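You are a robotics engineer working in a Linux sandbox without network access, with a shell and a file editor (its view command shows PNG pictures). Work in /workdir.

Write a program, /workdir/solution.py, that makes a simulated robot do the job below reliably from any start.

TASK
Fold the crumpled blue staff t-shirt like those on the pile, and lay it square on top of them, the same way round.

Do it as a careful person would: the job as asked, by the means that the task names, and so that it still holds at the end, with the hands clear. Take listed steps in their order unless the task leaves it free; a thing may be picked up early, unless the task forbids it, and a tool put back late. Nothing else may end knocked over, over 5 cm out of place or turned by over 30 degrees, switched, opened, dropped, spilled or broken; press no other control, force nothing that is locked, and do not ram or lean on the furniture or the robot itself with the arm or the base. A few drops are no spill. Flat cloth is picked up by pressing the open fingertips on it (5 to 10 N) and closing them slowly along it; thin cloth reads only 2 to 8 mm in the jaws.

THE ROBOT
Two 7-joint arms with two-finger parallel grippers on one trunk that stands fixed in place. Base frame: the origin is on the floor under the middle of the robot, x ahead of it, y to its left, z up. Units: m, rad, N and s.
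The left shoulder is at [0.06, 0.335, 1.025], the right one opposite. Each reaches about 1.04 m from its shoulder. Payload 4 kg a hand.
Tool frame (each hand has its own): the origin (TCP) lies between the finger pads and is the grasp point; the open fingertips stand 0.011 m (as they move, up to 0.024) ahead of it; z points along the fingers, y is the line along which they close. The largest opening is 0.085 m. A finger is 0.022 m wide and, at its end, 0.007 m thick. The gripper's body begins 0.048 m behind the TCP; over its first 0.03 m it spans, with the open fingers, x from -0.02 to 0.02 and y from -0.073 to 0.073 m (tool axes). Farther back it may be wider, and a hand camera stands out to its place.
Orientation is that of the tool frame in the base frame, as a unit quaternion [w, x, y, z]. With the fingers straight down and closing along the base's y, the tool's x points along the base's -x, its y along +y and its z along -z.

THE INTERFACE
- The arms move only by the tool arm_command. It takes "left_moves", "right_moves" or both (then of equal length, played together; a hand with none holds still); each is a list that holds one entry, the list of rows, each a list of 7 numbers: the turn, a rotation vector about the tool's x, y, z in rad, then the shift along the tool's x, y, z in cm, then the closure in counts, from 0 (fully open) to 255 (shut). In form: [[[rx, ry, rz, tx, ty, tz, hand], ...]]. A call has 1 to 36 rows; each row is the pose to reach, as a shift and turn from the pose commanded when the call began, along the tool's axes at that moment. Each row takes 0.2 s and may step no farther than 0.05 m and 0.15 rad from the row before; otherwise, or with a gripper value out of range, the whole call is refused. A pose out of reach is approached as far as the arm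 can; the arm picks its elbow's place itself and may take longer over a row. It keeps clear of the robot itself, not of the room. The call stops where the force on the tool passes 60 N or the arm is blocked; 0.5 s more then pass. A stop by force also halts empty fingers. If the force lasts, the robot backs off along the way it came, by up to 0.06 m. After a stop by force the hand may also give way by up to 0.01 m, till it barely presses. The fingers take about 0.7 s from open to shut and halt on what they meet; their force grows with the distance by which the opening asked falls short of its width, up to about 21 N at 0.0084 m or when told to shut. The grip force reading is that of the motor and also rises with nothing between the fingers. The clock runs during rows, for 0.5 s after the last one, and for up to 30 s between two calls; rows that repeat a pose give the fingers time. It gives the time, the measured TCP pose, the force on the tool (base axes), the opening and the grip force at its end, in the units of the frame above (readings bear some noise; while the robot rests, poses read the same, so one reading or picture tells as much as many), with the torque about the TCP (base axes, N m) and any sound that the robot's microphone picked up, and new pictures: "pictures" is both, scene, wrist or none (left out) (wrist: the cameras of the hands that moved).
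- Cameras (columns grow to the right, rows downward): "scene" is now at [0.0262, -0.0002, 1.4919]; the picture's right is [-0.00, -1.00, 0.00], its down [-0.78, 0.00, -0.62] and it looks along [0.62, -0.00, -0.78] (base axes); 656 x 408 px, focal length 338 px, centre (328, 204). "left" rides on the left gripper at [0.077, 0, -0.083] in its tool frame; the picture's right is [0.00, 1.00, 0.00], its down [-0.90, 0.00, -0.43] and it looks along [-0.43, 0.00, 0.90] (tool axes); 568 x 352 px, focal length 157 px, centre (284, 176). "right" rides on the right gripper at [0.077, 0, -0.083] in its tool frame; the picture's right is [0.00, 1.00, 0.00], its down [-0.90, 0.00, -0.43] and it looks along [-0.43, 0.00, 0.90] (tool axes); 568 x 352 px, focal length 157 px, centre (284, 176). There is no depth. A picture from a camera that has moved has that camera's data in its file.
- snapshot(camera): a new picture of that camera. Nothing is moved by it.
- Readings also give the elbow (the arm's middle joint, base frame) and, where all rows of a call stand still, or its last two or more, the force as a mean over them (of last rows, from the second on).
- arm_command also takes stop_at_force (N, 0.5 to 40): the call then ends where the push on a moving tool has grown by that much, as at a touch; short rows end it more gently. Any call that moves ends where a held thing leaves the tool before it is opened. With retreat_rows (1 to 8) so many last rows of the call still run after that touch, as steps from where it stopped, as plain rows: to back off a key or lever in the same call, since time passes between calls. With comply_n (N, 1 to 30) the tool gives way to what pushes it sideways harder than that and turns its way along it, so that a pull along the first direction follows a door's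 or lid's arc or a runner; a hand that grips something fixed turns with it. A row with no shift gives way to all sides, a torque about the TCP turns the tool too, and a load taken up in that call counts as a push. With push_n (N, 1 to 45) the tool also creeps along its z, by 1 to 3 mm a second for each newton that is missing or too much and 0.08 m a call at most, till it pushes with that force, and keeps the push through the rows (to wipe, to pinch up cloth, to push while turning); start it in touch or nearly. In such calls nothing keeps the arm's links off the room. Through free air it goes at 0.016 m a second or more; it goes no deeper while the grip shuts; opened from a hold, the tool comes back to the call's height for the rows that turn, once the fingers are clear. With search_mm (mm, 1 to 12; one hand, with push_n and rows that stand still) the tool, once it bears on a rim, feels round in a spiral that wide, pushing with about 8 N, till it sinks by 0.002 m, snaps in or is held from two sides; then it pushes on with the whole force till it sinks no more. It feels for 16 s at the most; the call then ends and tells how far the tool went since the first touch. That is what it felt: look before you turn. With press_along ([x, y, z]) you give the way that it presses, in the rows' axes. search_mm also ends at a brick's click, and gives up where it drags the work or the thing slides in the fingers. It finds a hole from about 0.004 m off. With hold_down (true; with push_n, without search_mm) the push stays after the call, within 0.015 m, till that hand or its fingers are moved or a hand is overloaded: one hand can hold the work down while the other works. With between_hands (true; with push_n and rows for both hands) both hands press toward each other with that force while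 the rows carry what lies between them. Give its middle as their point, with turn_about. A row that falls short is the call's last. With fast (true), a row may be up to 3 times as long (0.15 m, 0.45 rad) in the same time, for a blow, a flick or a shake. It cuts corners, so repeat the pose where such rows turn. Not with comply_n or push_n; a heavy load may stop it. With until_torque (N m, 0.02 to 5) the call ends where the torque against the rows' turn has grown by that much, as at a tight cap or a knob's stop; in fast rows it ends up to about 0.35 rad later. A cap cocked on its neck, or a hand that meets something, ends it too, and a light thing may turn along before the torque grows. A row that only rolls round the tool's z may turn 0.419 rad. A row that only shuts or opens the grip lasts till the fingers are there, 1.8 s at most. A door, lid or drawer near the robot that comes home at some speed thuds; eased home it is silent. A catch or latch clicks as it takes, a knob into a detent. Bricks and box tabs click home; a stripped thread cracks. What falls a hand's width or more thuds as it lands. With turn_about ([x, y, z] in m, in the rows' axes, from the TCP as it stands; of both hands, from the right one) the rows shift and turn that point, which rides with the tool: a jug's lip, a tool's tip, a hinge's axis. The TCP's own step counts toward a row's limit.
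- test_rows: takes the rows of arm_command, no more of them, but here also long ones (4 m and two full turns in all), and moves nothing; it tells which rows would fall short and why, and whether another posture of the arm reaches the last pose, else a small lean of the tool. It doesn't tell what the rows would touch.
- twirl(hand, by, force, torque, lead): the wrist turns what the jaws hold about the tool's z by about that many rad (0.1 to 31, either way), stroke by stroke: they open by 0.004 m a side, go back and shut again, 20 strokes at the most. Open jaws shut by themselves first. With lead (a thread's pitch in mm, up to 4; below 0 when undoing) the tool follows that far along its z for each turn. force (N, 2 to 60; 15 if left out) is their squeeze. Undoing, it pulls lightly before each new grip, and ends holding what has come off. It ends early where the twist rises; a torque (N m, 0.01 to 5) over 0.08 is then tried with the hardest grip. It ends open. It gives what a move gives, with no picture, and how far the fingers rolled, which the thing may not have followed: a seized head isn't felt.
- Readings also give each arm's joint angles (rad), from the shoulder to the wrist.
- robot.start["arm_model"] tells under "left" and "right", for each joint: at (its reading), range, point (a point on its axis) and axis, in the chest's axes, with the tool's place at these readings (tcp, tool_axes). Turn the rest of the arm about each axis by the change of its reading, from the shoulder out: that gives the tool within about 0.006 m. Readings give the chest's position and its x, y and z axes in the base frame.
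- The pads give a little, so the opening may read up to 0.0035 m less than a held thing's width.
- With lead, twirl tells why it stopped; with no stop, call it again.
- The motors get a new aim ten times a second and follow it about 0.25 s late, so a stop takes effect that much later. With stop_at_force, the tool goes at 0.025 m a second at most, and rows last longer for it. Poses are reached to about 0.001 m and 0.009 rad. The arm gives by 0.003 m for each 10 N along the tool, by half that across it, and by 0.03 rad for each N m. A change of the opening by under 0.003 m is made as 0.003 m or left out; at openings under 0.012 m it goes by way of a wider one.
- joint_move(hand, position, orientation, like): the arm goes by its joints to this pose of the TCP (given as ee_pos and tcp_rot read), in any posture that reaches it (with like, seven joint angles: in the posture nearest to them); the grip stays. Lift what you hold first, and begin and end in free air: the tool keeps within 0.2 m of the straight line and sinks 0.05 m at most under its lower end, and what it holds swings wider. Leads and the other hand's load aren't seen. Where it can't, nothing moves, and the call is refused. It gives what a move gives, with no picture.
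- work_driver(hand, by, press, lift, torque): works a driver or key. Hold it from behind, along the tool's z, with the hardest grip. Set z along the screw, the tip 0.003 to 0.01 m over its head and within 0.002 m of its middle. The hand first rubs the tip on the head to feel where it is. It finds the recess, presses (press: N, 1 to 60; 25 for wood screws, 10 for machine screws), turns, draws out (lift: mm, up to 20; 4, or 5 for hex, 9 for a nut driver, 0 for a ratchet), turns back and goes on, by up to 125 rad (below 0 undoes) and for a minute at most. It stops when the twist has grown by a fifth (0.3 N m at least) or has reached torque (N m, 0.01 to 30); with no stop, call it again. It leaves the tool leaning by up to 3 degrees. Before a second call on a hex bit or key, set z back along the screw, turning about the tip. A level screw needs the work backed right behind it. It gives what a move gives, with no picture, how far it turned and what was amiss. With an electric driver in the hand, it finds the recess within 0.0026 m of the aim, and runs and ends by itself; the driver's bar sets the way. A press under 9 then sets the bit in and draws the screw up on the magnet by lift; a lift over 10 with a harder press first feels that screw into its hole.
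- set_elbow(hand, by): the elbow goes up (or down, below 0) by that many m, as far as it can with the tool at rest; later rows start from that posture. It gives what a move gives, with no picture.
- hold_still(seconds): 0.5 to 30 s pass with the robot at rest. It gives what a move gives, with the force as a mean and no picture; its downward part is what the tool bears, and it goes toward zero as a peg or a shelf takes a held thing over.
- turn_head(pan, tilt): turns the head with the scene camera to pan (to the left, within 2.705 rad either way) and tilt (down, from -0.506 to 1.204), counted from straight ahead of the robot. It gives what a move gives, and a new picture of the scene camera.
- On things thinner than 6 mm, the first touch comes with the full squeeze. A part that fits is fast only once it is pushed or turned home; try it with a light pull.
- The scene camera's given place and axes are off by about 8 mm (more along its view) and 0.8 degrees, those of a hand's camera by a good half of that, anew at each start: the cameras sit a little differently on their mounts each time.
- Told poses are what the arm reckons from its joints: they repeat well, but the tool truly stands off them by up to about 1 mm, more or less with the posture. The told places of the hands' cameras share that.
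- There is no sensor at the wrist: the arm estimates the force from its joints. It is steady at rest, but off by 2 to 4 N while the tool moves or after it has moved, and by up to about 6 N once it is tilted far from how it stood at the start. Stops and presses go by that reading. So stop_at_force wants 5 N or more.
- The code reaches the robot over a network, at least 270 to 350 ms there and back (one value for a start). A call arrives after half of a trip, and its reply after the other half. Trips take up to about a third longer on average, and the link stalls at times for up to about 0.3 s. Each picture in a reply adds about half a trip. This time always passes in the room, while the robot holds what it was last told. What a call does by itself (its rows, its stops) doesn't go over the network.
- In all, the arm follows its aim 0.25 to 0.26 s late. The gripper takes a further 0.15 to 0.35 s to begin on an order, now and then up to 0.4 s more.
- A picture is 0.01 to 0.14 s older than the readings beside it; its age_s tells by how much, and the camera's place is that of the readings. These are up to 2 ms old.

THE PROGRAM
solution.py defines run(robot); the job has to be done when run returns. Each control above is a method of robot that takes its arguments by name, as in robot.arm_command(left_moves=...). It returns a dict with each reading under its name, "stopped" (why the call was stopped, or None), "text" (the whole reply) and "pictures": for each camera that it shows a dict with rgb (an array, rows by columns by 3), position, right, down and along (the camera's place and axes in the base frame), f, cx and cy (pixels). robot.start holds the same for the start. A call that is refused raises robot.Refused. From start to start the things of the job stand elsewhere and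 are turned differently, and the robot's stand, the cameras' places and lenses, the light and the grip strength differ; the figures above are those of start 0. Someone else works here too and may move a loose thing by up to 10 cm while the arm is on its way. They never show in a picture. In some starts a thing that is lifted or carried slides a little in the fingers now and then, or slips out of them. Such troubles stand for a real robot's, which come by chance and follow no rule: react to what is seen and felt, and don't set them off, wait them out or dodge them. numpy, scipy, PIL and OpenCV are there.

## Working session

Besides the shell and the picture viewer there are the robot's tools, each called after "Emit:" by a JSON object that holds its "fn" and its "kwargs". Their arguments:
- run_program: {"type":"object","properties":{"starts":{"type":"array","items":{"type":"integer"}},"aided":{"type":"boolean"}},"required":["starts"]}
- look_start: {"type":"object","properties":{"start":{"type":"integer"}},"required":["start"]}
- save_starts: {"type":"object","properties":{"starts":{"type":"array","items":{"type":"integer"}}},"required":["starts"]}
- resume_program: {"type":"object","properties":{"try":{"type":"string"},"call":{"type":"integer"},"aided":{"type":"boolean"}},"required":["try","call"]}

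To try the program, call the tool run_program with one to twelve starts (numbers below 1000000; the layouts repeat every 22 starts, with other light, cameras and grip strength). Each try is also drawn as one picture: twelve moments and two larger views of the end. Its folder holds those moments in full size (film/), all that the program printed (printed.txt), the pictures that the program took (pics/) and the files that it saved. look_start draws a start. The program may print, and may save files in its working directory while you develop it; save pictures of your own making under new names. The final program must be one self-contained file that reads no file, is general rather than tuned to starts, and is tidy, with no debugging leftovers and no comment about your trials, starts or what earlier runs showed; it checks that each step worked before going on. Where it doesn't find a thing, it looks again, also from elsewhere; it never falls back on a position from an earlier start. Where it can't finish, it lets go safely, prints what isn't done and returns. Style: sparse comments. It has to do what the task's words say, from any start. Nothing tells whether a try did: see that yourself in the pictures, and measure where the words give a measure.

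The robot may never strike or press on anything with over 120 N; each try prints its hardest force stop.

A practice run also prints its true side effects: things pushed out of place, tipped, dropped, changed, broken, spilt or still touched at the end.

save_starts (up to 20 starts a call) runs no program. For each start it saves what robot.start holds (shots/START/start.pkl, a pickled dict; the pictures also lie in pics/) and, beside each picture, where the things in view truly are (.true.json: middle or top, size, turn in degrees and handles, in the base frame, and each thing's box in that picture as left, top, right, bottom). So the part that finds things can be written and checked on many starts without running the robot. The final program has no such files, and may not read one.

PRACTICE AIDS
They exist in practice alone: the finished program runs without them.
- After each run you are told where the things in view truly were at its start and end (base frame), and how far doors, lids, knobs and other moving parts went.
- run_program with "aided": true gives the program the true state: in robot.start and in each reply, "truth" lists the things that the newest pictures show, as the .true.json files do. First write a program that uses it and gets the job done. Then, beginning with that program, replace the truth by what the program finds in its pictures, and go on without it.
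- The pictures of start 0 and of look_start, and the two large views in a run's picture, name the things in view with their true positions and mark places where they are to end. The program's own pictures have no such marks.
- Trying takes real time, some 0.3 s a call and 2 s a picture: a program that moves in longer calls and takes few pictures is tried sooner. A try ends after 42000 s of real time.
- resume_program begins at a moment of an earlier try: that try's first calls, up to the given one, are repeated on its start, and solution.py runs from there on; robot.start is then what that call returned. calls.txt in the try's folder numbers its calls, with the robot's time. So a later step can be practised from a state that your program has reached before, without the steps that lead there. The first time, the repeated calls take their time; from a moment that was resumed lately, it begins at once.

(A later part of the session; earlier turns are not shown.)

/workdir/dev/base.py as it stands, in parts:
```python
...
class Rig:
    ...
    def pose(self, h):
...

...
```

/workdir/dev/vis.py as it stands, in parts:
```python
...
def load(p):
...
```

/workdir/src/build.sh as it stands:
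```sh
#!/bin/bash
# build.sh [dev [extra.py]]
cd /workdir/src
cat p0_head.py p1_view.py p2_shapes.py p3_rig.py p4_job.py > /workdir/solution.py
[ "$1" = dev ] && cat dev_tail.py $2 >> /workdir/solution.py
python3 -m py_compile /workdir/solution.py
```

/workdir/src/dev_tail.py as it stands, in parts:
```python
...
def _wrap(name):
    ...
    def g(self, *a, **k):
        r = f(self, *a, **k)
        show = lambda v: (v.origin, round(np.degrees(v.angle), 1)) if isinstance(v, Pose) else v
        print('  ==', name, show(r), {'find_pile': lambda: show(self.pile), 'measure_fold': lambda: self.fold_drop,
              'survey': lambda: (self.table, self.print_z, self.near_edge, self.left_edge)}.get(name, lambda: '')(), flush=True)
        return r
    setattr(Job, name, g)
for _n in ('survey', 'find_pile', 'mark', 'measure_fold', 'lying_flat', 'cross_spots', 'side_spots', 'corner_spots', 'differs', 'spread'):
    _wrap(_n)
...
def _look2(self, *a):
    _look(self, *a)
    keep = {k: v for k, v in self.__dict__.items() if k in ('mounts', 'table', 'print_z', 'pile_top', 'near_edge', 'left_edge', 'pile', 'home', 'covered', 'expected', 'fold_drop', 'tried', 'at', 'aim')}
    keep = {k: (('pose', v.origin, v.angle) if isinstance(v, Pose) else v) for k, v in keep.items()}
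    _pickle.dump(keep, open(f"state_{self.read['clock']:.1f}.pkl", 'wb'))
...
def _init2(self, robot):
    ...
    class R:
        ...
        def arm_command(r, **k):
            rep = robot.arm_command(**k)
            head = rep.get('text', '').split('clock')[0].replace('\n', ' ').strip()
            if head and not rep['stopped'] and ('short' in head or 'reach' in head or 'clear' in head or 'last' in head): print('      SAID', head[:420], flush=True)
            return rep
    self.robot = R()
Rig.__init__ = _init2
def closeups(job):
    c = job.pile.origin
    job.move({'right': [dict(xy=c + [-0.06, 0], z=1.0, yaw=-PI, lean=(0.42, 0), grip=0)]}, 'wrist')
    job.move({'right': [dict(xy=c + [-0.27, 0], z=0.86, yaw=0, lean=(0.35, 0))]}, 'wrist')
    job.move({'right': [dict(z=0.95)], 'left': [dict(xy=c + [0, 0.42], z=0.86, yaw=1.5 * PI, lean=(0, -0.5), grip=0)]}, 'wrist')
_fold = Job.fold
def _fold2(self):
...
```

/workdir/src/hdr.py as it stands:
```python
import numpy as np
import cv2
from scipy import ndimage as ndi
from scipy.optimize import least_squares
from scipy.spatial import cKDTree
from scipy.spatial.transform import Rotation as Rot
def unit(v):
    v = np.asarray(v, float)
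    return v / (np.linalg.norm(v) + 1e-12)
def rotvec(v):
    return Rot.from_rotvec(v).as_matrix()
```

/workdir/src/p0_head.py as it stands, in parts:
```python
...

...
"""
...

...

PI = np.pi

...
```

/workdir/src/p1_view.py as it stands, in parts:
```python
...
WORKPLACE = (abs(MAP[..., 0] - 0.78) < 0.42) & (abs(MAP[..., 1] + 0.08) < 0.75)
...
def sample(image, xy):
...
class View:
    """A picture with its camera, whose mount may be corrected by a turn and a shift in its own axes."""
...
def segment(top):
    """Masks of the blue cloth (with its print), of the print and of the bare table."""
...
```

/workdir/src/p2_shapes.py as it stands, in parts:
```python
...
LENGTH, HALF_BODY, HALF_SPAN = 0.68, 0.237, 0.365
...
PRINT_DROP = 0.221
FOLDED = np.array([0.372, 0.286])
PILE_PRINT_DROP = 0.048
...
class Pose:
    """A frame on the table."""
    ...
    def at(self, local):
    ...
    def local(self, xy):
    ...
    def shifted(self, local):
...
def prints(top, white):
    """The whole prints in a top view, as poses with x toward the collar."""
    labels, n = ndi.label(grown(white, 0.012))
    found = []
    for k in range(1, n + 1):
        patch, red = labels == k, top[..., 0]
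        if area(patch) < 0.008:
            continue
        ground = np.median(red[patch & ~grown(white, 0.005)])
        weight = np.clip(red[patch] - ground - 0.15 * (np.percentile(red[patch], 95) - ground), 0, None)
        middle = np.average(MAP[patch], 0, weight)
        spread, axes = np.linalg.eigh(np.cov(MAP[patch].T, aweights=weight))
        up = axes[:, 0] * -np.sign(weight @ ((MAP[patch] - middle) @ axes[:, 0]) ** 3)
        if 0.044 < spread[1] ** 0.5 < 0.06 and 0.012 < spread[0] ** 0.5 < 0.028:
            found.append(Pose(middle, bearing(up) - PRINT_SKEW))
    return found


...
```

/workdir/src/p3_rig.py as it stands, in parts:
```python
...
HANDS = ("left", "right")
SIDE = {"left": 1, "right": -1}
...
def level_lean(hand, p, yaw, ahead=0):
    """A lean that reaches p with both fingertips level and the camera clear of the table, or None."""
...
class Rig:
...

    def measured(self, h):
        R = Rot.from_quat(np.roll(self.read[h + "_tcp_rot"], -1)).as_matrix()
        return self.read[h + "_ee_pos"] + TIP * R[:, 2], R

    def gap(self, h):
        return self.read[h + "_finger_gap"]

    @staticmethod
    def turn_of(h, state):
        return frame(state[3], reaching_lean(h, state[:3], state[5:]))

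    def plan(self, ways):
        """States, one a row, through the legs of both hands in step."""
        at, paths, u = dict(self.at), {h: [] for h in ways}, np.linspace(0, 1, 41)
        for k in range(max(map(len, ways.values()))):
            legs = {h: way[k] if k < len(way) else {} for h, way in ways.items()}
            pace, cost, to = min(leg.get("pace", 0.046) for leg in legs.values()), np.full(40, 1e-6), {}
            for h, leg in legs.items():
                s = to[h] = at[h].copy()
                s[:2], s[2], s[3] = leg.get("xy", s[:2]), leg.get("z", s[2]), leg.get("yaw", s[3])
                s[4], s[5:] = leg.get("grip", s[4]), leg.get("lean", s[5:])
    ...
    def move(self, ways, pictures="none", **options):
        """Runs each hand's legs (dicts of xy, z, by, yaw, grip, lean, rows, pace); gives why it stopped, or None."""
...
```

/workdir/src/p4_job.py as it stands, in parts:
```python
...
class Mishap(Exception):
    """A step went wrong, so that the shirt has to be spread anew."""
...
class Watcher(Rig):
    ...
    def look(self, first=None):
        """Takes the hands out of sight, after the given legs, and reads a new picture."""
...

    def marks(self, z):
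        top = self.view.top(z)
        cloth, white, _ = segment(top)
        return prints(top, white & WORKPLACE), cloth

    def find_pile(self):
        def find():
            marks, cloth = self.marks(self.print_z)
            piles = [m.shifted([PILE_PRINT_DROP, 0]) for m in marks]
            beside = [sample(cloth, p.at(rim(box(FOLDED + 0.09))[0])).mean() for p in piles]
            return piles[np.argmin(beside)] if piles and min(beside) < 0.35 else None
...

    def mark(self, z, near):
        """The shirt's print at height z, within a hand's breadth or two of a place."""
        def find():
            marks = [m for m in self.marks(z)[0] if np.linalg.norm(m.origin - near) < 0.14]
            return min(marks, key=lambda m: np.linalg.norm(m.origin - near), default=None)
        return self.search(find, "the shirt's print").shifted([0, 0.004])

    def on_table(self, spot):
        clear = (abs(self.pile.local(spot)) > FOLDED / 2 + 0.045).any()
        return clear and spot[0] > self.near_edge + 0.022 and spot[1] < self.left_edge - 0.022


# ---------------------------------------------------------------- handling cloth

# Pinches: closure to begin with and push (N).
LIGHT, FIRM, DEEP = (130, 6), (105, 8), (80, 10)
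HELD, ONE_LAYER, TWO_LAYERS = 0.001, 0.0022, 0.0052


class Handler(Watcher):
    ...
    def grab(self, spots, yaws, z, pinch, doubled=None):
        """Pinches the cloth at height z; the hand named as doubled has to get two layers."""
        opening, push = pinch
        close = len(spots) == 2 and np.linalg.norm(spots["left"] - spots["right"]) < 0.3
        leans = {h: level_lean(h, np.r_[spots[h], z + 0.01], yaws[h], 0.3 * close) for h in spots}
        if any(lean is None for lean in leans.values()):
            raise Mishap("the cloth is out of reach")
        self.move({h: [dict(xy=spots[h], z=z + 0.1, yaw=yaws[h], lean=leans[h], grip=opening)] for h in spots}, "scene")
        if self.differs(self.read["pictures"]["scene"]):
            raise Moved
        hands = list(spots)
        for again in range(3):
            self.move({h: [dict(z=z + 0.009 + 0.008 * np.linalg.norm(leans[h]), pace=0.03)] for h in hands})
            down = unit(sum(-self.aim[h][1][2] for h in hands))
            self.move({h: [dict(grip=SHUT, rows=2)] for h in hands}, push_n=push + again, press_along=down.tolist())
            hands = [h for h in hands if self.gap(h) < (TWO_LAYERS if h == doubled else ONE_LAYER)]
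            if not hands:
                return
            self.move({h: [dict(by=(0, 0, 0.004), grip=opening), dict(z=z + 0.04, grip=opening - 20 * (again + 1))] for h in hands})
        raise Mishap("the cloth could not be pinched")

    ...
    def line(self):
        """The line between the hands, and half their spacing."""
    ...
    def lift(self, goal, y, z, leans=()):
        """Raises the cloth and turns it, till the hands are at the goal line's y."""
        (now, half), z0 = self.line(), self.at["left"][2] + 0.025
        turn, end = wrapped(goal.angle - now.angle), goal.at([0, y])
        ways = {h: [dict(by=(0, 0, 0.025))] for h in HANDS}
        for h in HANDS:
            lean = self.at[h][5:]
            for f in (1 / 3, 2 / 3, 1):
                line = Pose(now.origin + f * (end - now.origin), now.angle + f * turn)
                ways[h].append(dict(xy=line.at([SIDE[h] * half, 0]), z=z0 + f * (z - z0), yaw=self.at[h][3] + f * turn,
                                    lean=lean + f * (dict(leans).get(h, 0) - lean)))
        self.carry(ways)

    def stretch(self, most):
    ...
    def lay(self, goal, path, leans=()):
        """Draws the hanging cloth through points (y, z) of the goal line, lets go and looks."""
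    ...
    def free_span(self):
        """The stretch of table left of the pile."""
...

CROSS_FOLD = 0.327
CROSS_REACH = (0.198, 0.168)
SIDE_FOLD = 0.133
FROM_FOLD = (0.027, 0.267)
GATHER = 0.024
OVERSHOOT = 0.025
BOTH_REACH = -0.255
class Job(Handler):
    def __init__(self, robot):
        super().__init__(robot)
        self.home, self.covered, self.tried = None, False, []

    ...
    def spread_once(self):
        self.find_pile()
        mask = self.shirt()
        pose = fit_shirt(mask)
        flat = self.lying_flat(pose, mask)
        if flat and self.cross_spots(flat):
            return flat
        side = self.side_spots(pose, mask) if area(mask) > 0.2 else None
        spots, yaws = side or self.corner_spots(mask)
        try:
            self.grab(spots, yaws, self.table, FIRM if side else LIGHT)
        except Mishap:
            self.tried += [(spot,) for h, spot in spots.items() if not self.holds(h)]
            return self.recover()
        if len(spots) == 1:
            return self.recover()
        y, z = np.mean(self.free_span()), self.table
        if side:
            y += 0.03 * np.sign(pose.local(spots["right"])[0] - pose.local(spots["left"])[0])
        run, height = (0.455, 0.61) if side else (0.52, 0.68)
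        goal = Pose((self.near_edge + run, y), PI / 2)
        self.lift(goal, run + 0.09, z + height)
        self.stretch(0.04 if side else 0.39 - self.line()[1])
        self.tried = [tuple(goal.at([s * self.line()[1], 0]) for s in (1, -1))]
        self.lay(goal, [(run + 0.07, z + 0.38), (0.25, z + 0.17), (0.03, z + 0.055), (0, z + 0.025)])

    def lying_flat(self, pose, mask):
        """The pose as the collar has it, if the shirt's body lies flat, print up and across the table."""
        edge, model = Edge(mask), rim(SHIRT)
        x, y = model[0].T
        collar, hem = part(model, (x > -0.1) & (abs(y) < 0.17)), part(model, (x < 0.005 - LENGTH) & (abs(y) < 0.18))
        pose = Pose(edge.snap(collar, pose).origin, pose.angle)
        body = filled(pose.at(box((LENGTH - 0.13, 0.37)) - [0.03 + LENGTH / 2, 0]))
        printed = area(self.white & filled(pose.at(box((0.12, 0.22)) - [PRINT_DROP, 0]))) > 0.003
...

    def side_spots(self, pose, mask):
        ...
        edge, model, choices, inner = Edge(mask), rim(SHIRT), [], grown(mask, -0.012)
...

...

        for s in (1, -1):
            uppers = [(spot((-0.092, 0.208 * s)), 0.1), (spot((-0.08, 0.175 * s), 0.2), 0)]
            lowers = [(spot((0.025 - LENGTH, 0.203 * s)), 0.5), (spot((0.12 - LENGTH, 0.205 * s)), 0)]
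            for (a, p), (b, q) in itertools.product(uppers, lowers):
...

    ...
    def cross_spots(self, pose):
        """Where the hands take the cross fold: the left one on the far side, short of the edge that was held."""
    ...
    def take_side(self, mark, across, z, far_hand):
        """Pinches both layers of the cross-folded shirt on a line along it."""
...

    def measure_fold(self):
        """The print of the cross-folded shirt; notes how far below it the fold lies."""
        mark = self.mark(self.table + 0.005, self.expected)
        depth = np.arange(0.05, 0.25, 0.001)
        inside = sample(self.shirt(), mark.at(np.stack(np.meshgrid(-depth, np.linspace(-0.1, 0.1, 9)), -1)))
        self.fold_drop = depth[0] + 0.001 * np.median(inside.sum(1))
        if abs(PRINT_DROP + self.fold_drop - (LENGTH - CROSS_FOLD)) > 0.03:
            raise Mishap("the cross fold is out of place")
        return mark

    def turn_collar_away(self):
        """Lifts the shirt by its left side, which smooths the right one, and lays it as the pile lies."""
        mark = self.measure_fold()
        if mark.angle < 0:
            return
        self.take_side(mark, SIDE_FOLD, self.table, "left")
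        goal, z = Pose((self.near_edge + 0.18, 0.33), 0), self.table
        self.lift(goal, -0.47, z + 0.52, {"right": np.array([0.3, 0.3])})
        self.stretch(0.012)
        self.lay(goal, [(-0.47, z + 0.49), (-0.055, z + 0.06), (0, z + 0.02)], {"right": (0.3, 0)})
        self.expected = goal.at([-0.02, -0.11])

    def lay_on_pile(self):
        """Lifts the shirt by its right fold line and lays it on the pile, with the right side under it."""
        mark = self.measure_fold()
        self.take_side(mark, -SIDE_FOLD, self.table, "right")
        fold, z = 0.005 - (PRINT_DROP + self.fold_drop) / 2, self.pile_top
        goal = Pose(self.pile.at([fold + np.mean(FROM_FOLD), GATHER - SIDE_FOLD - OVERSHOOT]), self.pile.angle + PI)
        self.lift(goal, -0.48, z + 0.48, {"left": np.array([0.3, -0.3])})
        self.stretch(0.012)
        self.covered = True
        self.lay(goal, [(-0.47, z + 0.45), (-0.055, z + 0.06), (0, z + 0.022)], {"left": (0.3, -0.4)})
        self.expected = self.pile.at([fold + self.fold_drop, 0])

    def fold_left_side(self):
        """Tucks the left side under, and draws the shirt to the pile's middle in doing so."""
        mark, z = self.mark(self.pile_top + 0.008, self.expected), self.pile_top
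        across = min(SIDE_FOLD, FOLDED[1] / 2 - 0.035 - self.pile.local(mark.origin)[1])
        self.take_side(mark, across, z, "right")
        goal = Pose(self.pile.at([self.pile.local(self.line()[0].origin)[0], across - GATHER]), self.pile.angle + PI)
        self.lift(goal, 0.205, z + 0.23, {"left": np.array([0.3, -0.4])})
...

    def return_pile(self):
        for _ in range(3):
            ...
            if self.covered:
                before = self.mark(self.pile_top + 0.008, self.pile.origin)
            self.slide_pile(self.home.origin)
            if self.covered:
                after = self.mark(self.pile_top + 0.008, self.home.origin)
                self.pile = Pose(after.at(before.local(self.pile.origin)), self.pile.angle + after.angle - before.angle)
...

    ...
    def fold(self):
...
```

View /workdir/pics/t1.png

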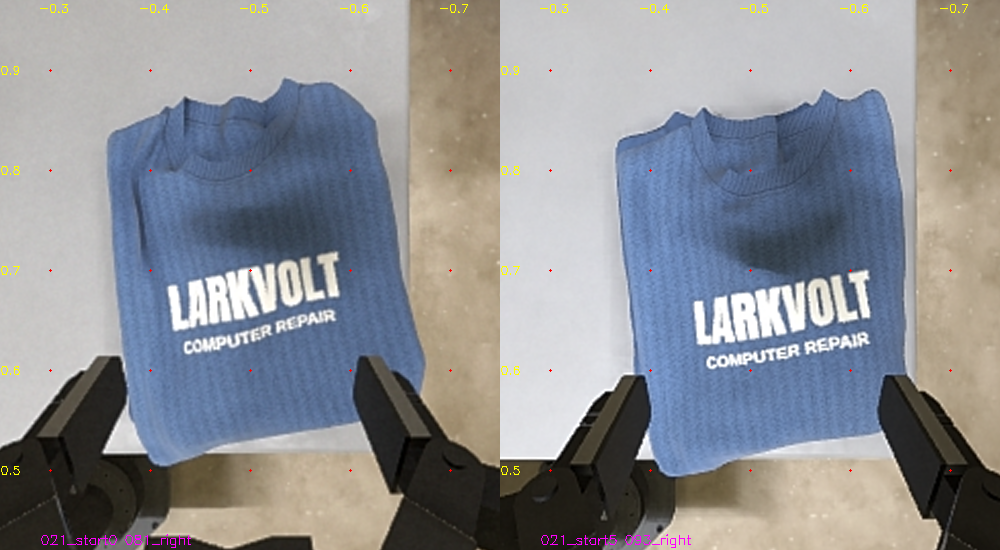

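View /workdir/pics/t.png

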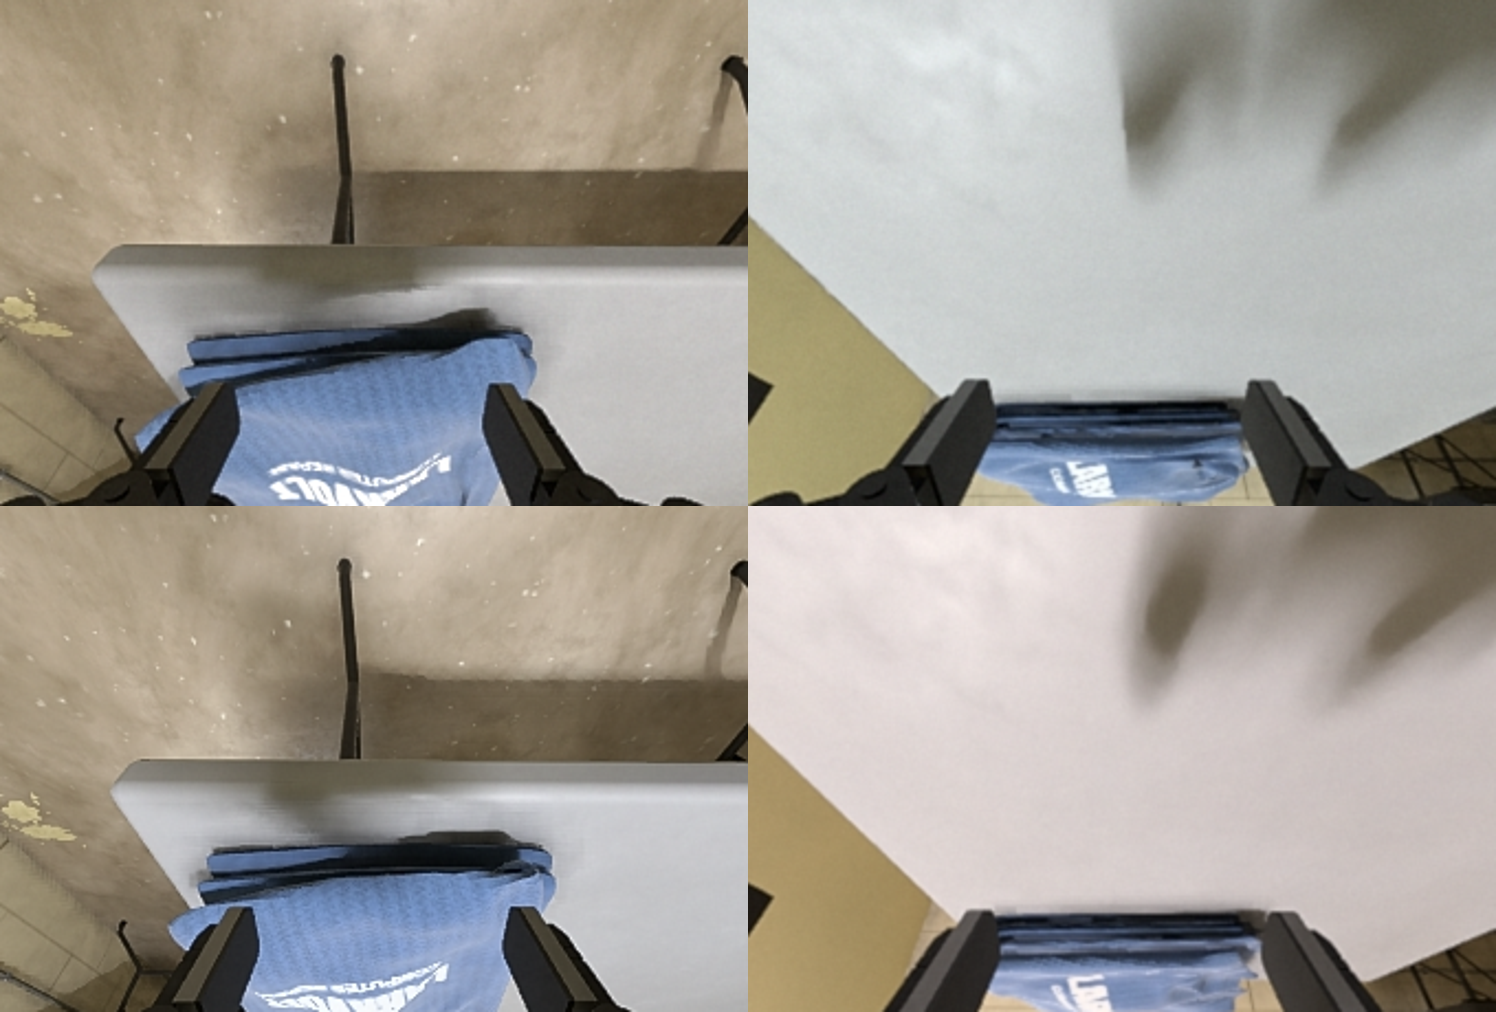

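```bash
cd /workdir/src; cp p4_job.py /workdir/dev/p4_021.py
python3 - <<'E'
s=open('p4_job.py').read()

s=s.replace('''    def marks(self, z):
        top = self.view.top(z)
        cloth, white, _ = segment(top)
        return prints(top, white & WORKPLACE), cloth
''','''    @staticmethod
    def marks(view, z):
        top = view.top(z)
        cloth, white, _ = segment(top)
        return prints(top, white & WORKPLACE), cloth
''')
s=s.replace("marks, cloth = self.marks(self.print_z)","marks, cloth = self.marks(self.view, self.print_z)")
a=s.index('    def mark(self, z, near):'); b=s.index('    def on_table')
s=s[:a]+'''    def mark(self, z, near):
        """The shirt's print and the cloth's mask, seen from straight above, where the folds' height does not skew them."""
        h, spot = HANDS[int(near[1] < 0)], np.array(near)
        for aside in ((0.07, 0), (-0.07, 0.08), (0, -0.16), (0, 0)):
            self.move({h: [dict(xy=spot - (0.056, 0), z=z + 0.28, yaw=SIDE[h] * PI, lean=(0.2, 0), grip=0), {}]}, "wrist")
            marks, cloth = self.marks(View(h, self.read["pictures"][h], self.mounts[h]), z)
            mark = min(marks, key=lambda m: np.linalg.norm(m.origin - near), default=None)
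            if mark is None or np.linalg.norm(mark.origin - near) > 0.16:
                spot = spot + aside
            elif np.linalg.norm(mark.origin - spot) > 0.05:
                spot = mark.origin
            else:
                return mark.shifted([0, 0.004]), cloth
        raise Mishap("the shirt's print is not to be seen")

'''+s[b:]

s=s.replace('''        close = len(spots) == 2 and np.linalg.norm(spots["left"] - spots["right"]) < 0.3
        leans = {h: level_lean(h, np.r_[spots[h], z + 0.01], yaws[h], 0.3 * close) for h in spots}
''','''        ducks = [h for h in spots if any(p[0] - spots[h][0] > 0.15 and np.linalg.norm(p - spots[h]) < 0.3 for p in spots.values())]
        leans = {h: level_lean(h, np.r_[spots[h], z + 0.01], yaws[h], DUCK * (h in ducks)) for h in spots}
''')
s=s.replace('''            raise Moved
        hands = list(spots)
''','''            raise Moved
        if any(np.linalg.norm(self.measured(h)[0][:2] - spots[h]) > 0.02 for h in spots):
            raise Mishap("the cloth is out of reach")
        hands = list(spots)
''')
s=s.replace('''HELD, ONE_LAYER, TWO_LAYERS = 0.001, 0.0022, 0.0052
''','''HELD, ONE_LAYER, TWO_LAYERS = 0.001, 0.0022, 0.0052
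DUCK = 0.5
''')
# lift: fixed small stretch
s=s.replace('''line.at([SIDE[h] * half, 0]), z=z0''','''line.at([SIDE[h] * (half + 0.005 * f), 0]), z=z0''')

a=s.index('    def measure_fold(self):'); b=s.index('    def return_pile')
s=s[:a]+'''    def measure_fold(self):
        """The print of the cross-folded shirt; notes how far below it the fold lies."""
        mark, cloth = self.mark(self.table + 0.01, self.expected)
        depth = np.arange(0.05, 0.25, 0.001)
        inside = sample(cloth, mark.at(np.stack(np.meshgrid(-depth, np.linspace(-0.1, 0.1, 9)), -1))) > 0.5
        self.fold_drop = depth[0] + 0.001 * np.median(inside.cumprod(1).sum(1))
        if abs(PRINT_DROP + self.fold_drop - (LENGTH - CROSS_FOLD)) > 0.03:
            raise Mishap("the cross fold is out of place")
        return mark

    def turn_collar_away(self):
        """Lifts the shirt by its left side, which smooths the right one, and lays it as the pile lies."""
        mark = self.measure_fold()
        if mark.angle < 0:
            return
        self.take_side(mark, RIGHT_FOLD, self.table, "left")
        goal, z = Pose((self.near_edge + 0.065 + self.line()[1], 0.33), 0), self.table
        self.lift(goal, -0.47, z + 0.52, {"right": np.array([0.3, 0.3])})
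        self.lay(goal, [(-0.47, z + 0.49), (-0.055, z + 0.06), (0, z + 0.02)], {"right": (0.3, 0)})
        self.expected = goal.at([-0.02, -0.11])

    def over_pile(self, across):
        """The line above the pile on which the hands end, for a shirt that is to lie in its middle."""
        return Pose(self.pile.at([np.mean(FROM_FOLD) - (PRINT_DROP + self.fold_drop) / 2, across]), self.pile.angle + PI)

    def lay_on_pile(self):
        """Lifts the shirt by its right fold line and lays it on the pile, with the right side under it."""
        self.take_side(self.measure_fold(), -RIGHT_FOLD, self.table, "right")
        goal, z = self.over_pile(GATHER - RIGHT_FOLD - OVERSHOOT), self.pile_top
        self.lift(goal, -0.48, z + 0.48, {"left": np.array([DUCK, -0.3])})
        self.covered = True
        self.lay(goal, [(-0.47, z + 0.45), (-0.055, z + 0.06), (0, z + 0.022)], {"left": (DUCK, -0.3)})
        self.expected = self.pile.at([-PILE_PRINT_DROP, -OVERSHOOT])

    def fold_left_side(self):
        """Tucks the left side under, and draws the shirt to the pile's middle in doing so."""
        mark, z = self.mark(self.pile_top + 0.015, self.expected)[0], self.pile_top
        across = min(LEFT_FOLD, FOLDED[1] / 2 - 0.03 - self.pile.local(mark.origin)[1])
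        self.take_side(mark, across, z, "right")
        goal = self.over_pile(across - GATHER)
        self.lift(goal, 0.215, z + 0.245, {"left": np.array([DUCK, -0.3])})
        self.lay(goal, [(0.215, z + 0.23), (0.165, z + 0.16), (0.05, z + 0.06), (0, z + 0.026)], {"left": (DUCK, 0)})

'''+s[b:]
s=s.replace('''SIDE_FOLD = 0.133
FROM_FOLD = (0.027, 0.267)
GATHER = 0.024
OVERSHOOT = 0.025''','''RIGHT_FOLD, LEFT_FOLD = 0.135, 0.148
FROM_FOLD = (0.032, 0.282)
GATHER = 0.026
OVERSHOOT = 0.033''')
s=s.replace('''before = self.mark(self.pile_top + 0.008, self.pile.origin)''','''before = self.mark(self.pile_top + 0.025, self.pile.at([-PILE_PRINT_DROP, 0]))[0]''')
s=s.replace('''after = self.mark(self.pile_top + 0.008, self.home.origin)''','''after = self.mark(self.pile_top + 0.025, self.home.at([-PILE_PRINT_DROP, 0]))[0]''')
open('p4_job.py','w').write(s)
E
cat t_pile.py; cat ../dev/vis.py | head -40
```

```text
import sys,glob,time,pickle,os; sys.path.insert(0,'/workdir/dev')
from vis import load, Image
exec(open('hdr.py').read()+open('p1_view.py').read()+open('p2_shapes.py').read())
cal=pickle.load(open('cal.pkl','rb'))
ims=[]
P=Pose([0.71,-0.504],np.radians(1))
for s in (0,2):
    for n in ('006_scene','002_right','003_right'):
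        v=View(n[4:],load(f'/workdir/runs/018_start{s}/pics/{n}.png'),cal[s][1][n[4:]])
        t=v.top(0.779); cl,wh,tb=segment(t)
        im=cv2.resize(t,None,fx=3,fy=3,interpolation=cv2.INTER_CUBIC).clip(0,255).astype(np.uint8)
        dr=lambda poly,c:cv2.polylines(im,[np.round(16*(3*cells(poly)+1)).astype(np.int32)],True,c,1,cv2.LINE_AA,4)
        dr(P.at(box(FOLDED)),(255,0,0)); dr(silhouette(P,v,0.779,0.74),(255,255,0)); dr(outline(cl&(MAP[...,1]<-0.32)),(0,255,0))
        ims.append(im[3*105:3*300,3*115:3*285][::-1,::-1])
Image.fromarray(np.vstack([np.hstack(ims[i:i+3]) for i in (0,3)])).save('/workdir/pics/t.png')
import numpy as np, cv2, json, pickle
from PIL import Image
def load(p):
    d=json.load(open(p.replace('.png','.json')))
    d={k:(np.array(v) if isinstance(v,list) else v) for k,v in d.items()}
    d['rgb']=np.array(Image.open(p).convert('RGB')); return d
def proj(pic,P):
    d=np.asarray(P,float)-pic['position']
    z=d@pic['along']
    return np.stack([pic['cx']+pic['f']*(d@pic['right'])/z,pic['cy']+pic['f']*(d@pic['down'])/z],-1)
def top(pic,z=0.742,x=(0.3,1.3),y=(-0.9,0.8),res=0.002,grid=True):
    xs=np.arange(x[1],x[0],-res); ys=np.arange(y[1],y[0],-res)
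    X,Y=np.meshgrid(xs,ys,indexing='ij')
    uv=proj(pic,np.stack([X,Y,np.full_like(X,z)],-1)).astype(np.float32)
    im=cv2.remap(pic['rgb'],uv[...,0]-.5,uv[...,1]-.5,cv2.INTER_CUBIC)
    if grid:
        for gx in np.arange(np.ceil(x[0]*10)/10,x[1],0.1):
            r=int(round((x[1]-gx)/res))
            cv2.putText(im,f'{gx:.1f}',(0,r+4),0,0.4,(255,255,0),1)
            for gy in np.arange(np.ceil(y[0]*10)/10,y[1],0.1):
                c=int(round((y[1]-gy)/res)); cv2.circle(im,(c,r),1,(255,0,0),-1)
        for gy in np.arange(np.ceil(y[0]*10)/10,y[1],0.1):
            c=int(round((y[1]-gy)/res)); cv2.putText(im,f'{gy:.1f}',(c-12,12),0,0.4,(255,255,0),1)
    return im
```

```bash
cd /workdir/src; cat > t_wrist.py <<'E'
import sys,glob,time,pickle,os; sys.path.insert(0,'/workdir/dev')
from vis import load, Image
exec(open('hdr.py').read()+open('p1_view.py').read()+open('p2_shapes.py').read())
cal=pickle.load(open('cal.pkl','rb'))
np.set_printoptions(precision=4,suppress=True)
for s in sorted(cal):
    out=f'{s:2d}'
    for n in ('006_scene','002_right','003_right'):
        v=View(n[4:],load(f'/workdir/runs/018_start{s}/pics/{n}.png'),cal[s][1][n[4:]])
        t=v.top(0.773); cl,wh,tb=segment(t)
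        ms=[m for m in prints(t,wh&WORKPLACE) if m.origin[1]<-0.35]
        out+=' | '+' '.join(f'{m.origin} {np.degrees(m.angle):.1f}' for m in ms)
    print(out)
for r,n in (('021_start0','081_right'),('021_start5','093_right')):
    st=pickle.load(open(sorted(glob.glob(f'/workdir/runs/{r}/state*'))[0],'rb'))
    v=View('right',load(f'/workdir/runs/{r}/pics/{n}.png'),st['mounts']['right'])
    for z in (0.79,0.80,0.81,0.82):
        t=v.top(z); cl,wh,tb=segment(t)
        print(r,z,[(m.origin,np.degrees(m.angle)) for m in prints(t,wh&WORKPLACE)], v.position)
E
python3 t_wrist.py
```

```text
Traceback (most recent call last):
  File "/workdir/src/t_wrist.py", line 11, in <module>
    ms=[m for m in prints(t,wh&WORKPLACE) if m.origin[1]<-0.35]
                   ~~~~~~^^^^^^^^^^^^^^^^
  File "<string>", line 264, in prints
NameError: name 'bearing' is not defined
```

```bash
cd /workdir/src; sed -i "s/open('hdr.py')/open('p0_head.py')/" t_wrist.py; python3 t_wrist.py
```

```text
 0 | [ 0.6609 -0.503 ] 1.2 | [ 0.6625 -0.5037] 1.5 | [ 0.6634 -0.5057] 1.2
 1 | [ 0.6629 -0.5069] 1.5 | [ 0.663  -0.5058] 0.7 | [ 0.6609 -0.5077] 0.8
 2 | [ 0.6598 -0.5068] 1.1 | [ 0.6631 -0.5068] -0.2 | [ 0.6616 -0.5077] 0.4
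 3 | [ 0.664 -0.507] 1.1 | [ 0.6638 -0.5057] 1.0 | [ 0.6627 -0.5073] 1.0
 4 | [ 0.6683 -0.5105] 1.7 | [ 0.6641 -0.506 ] 1.6 | [ 0.6606 -0.5085] 1.2
 5 | [ 0.6567 -0.505 ] 1.1 | [ 0.6607 -0.5063] -0.1 | [ 0.6603 -0.5066] 0.1
 6 | [ 0.662  -0.4053] 1.4 | [ 0.662  -0.4003] 1.8 | [ 0.6618 -0.403 ] 1.3
 7 | [ 0.6615 -0.5068] 1.4 | [ 0.6608 -0.5042] 1.1 | [ 0.6592 -0.5061] 0.9
 8 | [ 0.6668 -0.5595] 2.1 | [ 0.6633 -0.5612] 1.2 | [ 0.6607 -0.5602] 0.9
 9 | [ 0.6607 -0.504 ] 1.1 | [ 0.6629 -0.5062] 0.3 | [ 0.6626 -0.507 ] 0.7
11 | [ 0.6618 -0.5077] 1.7 | [ 0.6628 -0.507 ] 0.8 | [ 0.6613 -0.5089] 0.8
13 | [ 0.6647 -0.5585] 2.2 | [ 0.6631 -0.561 ] 0.1 | [ 0.6589 -0.559 ] 0.8
021_start0 0.79 [(array([ 0.672 , -0.5018]), np.float64(11.878436501079543))] [ 0.6831 -0.5062  1.1159]
021_start0 0.8 [(array([ 0.6724, -0.5019]), np.float64(12.00027307835541))] [ 0.6831 -0.5062  1.1159]
021_start0 0.81 [(array([ 0.6726, -0.5018]), np.float64(12.062005836705469))] [ 0.6831 -0.5062  1.1159]
021_start0 0.82 [] [ 0.6831 -0.5062  1.1159]
021_start5 0.79 [(array([ 0.6572, -0.5262]), np.float64(8.569798912649802))] [ 0.6831 -0.503   1.1169]
021_start5 0.8 [(array([ 0.6579, -0.5257]), np.float64(8.601366214640274))] [ 0.6831 -0.503   1.1169]
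021_start5 0.81 [(array([ 0.6588, -0.525 ]), np.float64(8.395127588235095))] [ 0.6831 -0.503   1.1169]
021_start5 0.82 [(array([ 0.6596, -0.5242]), np.float64(8.609235065075143))] [ 0.6831 -0.503   1.1169]
```

```bash
cd /workdir/src; sed -i 's/if 0.044 < spread\[1\] \*\* 0.5 < 0.06 and/if 0.041 < spread[1] ** 0.5 < 0.062 and/' p2_shapes.py
python3 - <<'E'
s=open('p4_job.py').read()
old=s[s.index("        y, z = np.mean(self.free_span()), self.table\n"):s.index("    def lying_flat")]
new='''        y, z, half = np.mean(self.free_span()), self.table, self.line()[1]
        run, height, slant = FIRST_RUN, 0.68, 0
        if side:
            left, right = pose.local([spots[h] for h in HANDS])
            y += 0.03 * np.sign(right[0] - left[0])
            run, height = 0.225 + abs(left[1] + right[1]) / 2, 0.41 + abs(left[1] + right[1]) / 2
            slant = (abs(right[1]) - abs(left[1])) / abs(right[0] - left[0])
        goal = Pose((self.near_edge + run, y), PI / 2 + slant)
        self.lift(goal, run + 0.09, z + height)
        self.stretch(0.04 if side else 0.385 - half)
        self.tried, self.swept = [tuple(goal.at([s * self.line()[1], 0]) for s in (1, -1))], False
        self.lay(goal, [(run + 0.07, z + 0.38), (0.25, z + 0.17), (0.03, z + 0.06), (0, z + (0.025 if side else 0.04))])

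    def sweep_flap(self, pose, mask):
        """Brushes the far edge open if it lies turned over, as it would be caught in the cross fold."""
        far = -np.sign(pose.angle)
        width = 0.001 * sample(mask, pose.at([(CROSS_FOLD - LENGTH, far * d) for d in np.arange(0, 0.26, 0.001)])).sum()
        if self.swept or width > HALF_BODY - 0.022:
            return False
        self.swept, z = True, self.table + 0.012
        downs = dict(zip(HANDS, (-0.32, -0.57)[::int(-far)]))
        self.move({h: [dict(xy=pose.at([d, far * (2 * width - HALF_BODY - 0.03)]), z=z + 0.06, yaw=SIDE[h] * PI, grip=0, lean=(0.6, 0)),
                       dict(z=z, pace=0.02), dict(xy=pose.at([d, far * (HALF_BODY + 0.015)]), pace=0.015)] for h, d in downs.items()})
        self.look({h: [dict(by=(0.01, 0, 0.03)), dict(by=(-0.05, 0, 0.07))] for h in HANDS})
        return True

'''
s=s.replace(old,new)
s=s.replace('''        if flat and self.cross_spots(flat):
            return flat
''','''        if flat and self.cross_spots(flat):
            return None if self.sweep_flap(flat, mask) else flat
''')
s=s.replace('''uppers = [(spot((-0.092, 0.208 * s)), 0.1),''','''uppers = [(spot((-0.12, 0.25 * s)), OUTER), (spot((-0.092, 0.208 * s)), 0.1),''')
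s=s.replace('''lowers = [(spot((0.025 - LENGTH, 0.203 * s)), 0.5)''','''lowers = [(spot((0.024 - LENGTH, 0.21 * s)), 0.5)''')
s=s.replace('''CROSS_FOLD = 0.327
CROSS_REACH = (0.198, 0.168)''','''FIRST_RUN, OUTER = 0.565, 0.25
CROSS_FOLD = 0.33
CROSS_REACH = (0.198, 0.19)''')
s=s.replace("self.home, self.covered, self.tried = None, False, []","self.home, self.covered, self.tried, self.swept = None, False, [], False")
open('p4_job.py','w').write(s)

s=open('dev_tail.py').read()
s=s.replace("show = lambda v: (v.origin, round(np.degrees(v.angle), 1)) if isinstance(v, Pose) else v","show = lambda v: (v.origin, round(np.degrees(v.angle), 1)) if isinstance(v, Pose) else show(v[0]) if isinstance(v, tuple) and isinstance(v[0], Pose) else v")
s=s.replace("'differs', 'spread')","'differs', 'spread', 'sweep_flap')")
s=s.replace("'tried', 'at'","'tried', 'swept', 'at'")
a=s.index("            head = rep.get"); b=s.index("            return rep")
s=s[:a]+'''            txt = ' '.join(l for l in rep.get('text', '').split('\\n') if not any(l.startswith(w) for w in ('left_', 'right_', 'clock', 'chest', 'head', 'truth')))
            if not rep['stopped'] and any(w in txt for w in ('short', 'reach', 'clear', 'itself')): print('      SAID', txt[:420], flush=True)
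            self.text = rep.get('text', '')
'''+s[b:]
a=s.index("def closeups(job):"); b=s.index("_fold = Job.fold")
s=s[:a]+'''def closeups(job):
    c = job.pile.origin
    job.move({'right': [dict(xy=c + [-0.33, 0], z=0.95, yaw=-PI, lean=(0.6, 0), grip=0), dict(z=0.76, lean=(1.45, 0))]}, 'wrist')
    job.move({'right': [dict(z=0.95, lean=(0.6, 0))], 'left': [dict(xy=c + [0, 0.36], z=0.8, yaw=0.5 * PI, lean=(0, -1.2), grip=0)]}, 'wrist')
'''+s[b:]
open('dev_tail.py','w').write(s)
E
cat > extra.py <<'E'

def run(robot):
    job = Job(robot)
    job.table, job.near_edge, job.left_edge = 0.74 + 0.075, 0.48, 0.505
    job.pile_top = job.table + 0.039
    job.mounts = {k: np.zeros(6) for k in ('scene', 'left', 'right')}
    job.holds = lambda h: True
    job.differs = lambda p: False
    job.see = lambda p: None
    mv = job.move
    def move(ways, pictures='none', **o):
        if 'push_n' in o: return
        why = mv(ways, pictures, **o)
        for h in ways:
            if np.linalg.norm(job.measured(h)[0] - job.at[h][:3]) > 0.015: print('   MISS', h, job.text[:600])
        return why
    job.move = move
    job.gap = lambda h: 0.007
    job.look()
    job.fold_drop = 0.147
    for ang, y in ((4, -0.255), (8, -0.275)):
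        job.pile = Pose([0.698, y], np.radians(ang))
        job.measure_fold = lambda: Pose([0.66, 0.22], 0)
        print('#### A'); job.lay_on_pile()
        job.mark = lambda z, n: (Pose(job.pile.at([-0.04, -0.033]), np.radians(ang + 3)), None)
        print('#### B'); job.fold_left_side()
    print(job.text)
    job.pile = Pose([0.71, -0.504], 0)
    closeups(job)
E
./build.sh dev extra.py
```

```text
(no output)
```

Emit:
{"fn": "run_program", "kwargs": {"starts": [0], "aided": true}}

```text
start 0: the program ran to its end; ended at 129 s after 40 calls; force stops 0; side effects: none; picture: runs/022_start0/film.png
truly, at the start (base frame, m): blue staff t-shirt middle [0.627, 0.056, 0.761], its own corners (two of the hem, then the upper outer ends) [[0.542, -0.045, 0.742], [0.545, -0.078, 0.742], [0.507, 0.159, 0.742], [0.59, 0.282, 0.747]], the middle of its top edge [0.721, 0.218, 0.745], 27% lying open
truly, at the end (base frame, m): blue staff t-shirt middle [0.627, 0.056, 0.761], its own corners (two of the hem, then the upper outer ends) [[0.542, -0.045, 0.742], [0.545, -0.078, 0.742], [0.507, 0.159, 0.742], [0.59, 0.282, 0.747]], the middle of its top edge [0.721, 0.218, 0.745], 27% lying open; folded blue t-shirt middle [0.71, -0.504, 0.769], turned -89.0 degrees; folded blue t-shirt middle [0.716, -0.512, 0.749], turned -91.0 degrees
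 1: joint 4 at its end (1 is at the shoulder); short by 0.002 m and 0.122 rad) left joints allow a turn about the tool's z of: [3.316, -3.491] right joints allow a turn about the tool's z of: [5.236, -3.491] stops so far: 1
      SAID right hand out of reach, approached as far as the arm can: row 1 (row 1: joint 4 at its end (1 is at the shoulder); short by 0.002 m and 0.14 rad) left joints allow a turn about the tool's z of: [3.316, -3.665] right joints allow a turn about the tool's z of: [5.411, -3.491] stops so far: 1
      SAID right hand out of reach, approached as far as the arm can: row 1 (row 1: joint 4 at its end (1 is at the shoulder); short by 0.002 m and 0.122 rad) left joints allow a turn about the tool's z of: [3.491, -3.665] right joints allow a turn about the tool's z of: [5.411, -3.491] stops so far: 1
      SAID right hand out of reach, approached as far as the arm can: row 1 (row 1: joint 4 at its end (1 is at the shoulder); short by 0.002 m and 0.105 rad) left joints allow a turn about the tool's z of: [3.491, -3.665] right joints allow a turn about the tool's z of: [5.411, -3.491] stops so far: 1
      SAID right hand out of reach, approached as far as the arm can: row 1 (row 1: joint 4 at its end (1 is at the shoulder); short by 0.003 m and 0.122 rad) left joints allow a turn about the tool's z of: [3.491, -3.665] right joints allow a turn about the tool's z of: [5.411, -3.491] stops so far: 1
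      SAID right hand out of reach, approached as far as the arm can: row 1 (row 1: joint 4 at its end (1 is at the shoulder); short by 0.003 m and 0.105 rad) left joints allow a turn about the tool's z of: [3.491, -3.84] right joints allow a turn about the tool's z of: [5.411, -3.491] stops so far: 1
      SAID right hand out of reach, approached as far as the arm can: row 1 (row 1: joint 4 at its end (1 is at the shoulder); short by 0.004 m and 0.087 rad) left joints allow a turn about the tool's z of: [3.491, -3.84] right joints allow a turn about the tool's z of: [5.411, -3.491] stops so far: 1
      SAID right hand out of reach, approached as far as the arm can: row 1 (row 1: joint 4 at its end (1 is at the shoulder); short by 0.004 m and 0.07 rad) left joints allow a turn about the tool's z of: [3.491, -4.014] right joints allow a turn about the tool's z of: [5.411, -3.316] stops so far: 1
[move] t=128.5 real=90 the arms fall short | r [ 0.385 -0.515  0.914] e=14/234 F=[-0. -1.  0.] g=7.0 | l [0.553 0.379 0.971] e=0/232 F=[1. 2. 0.] g=7.0
```

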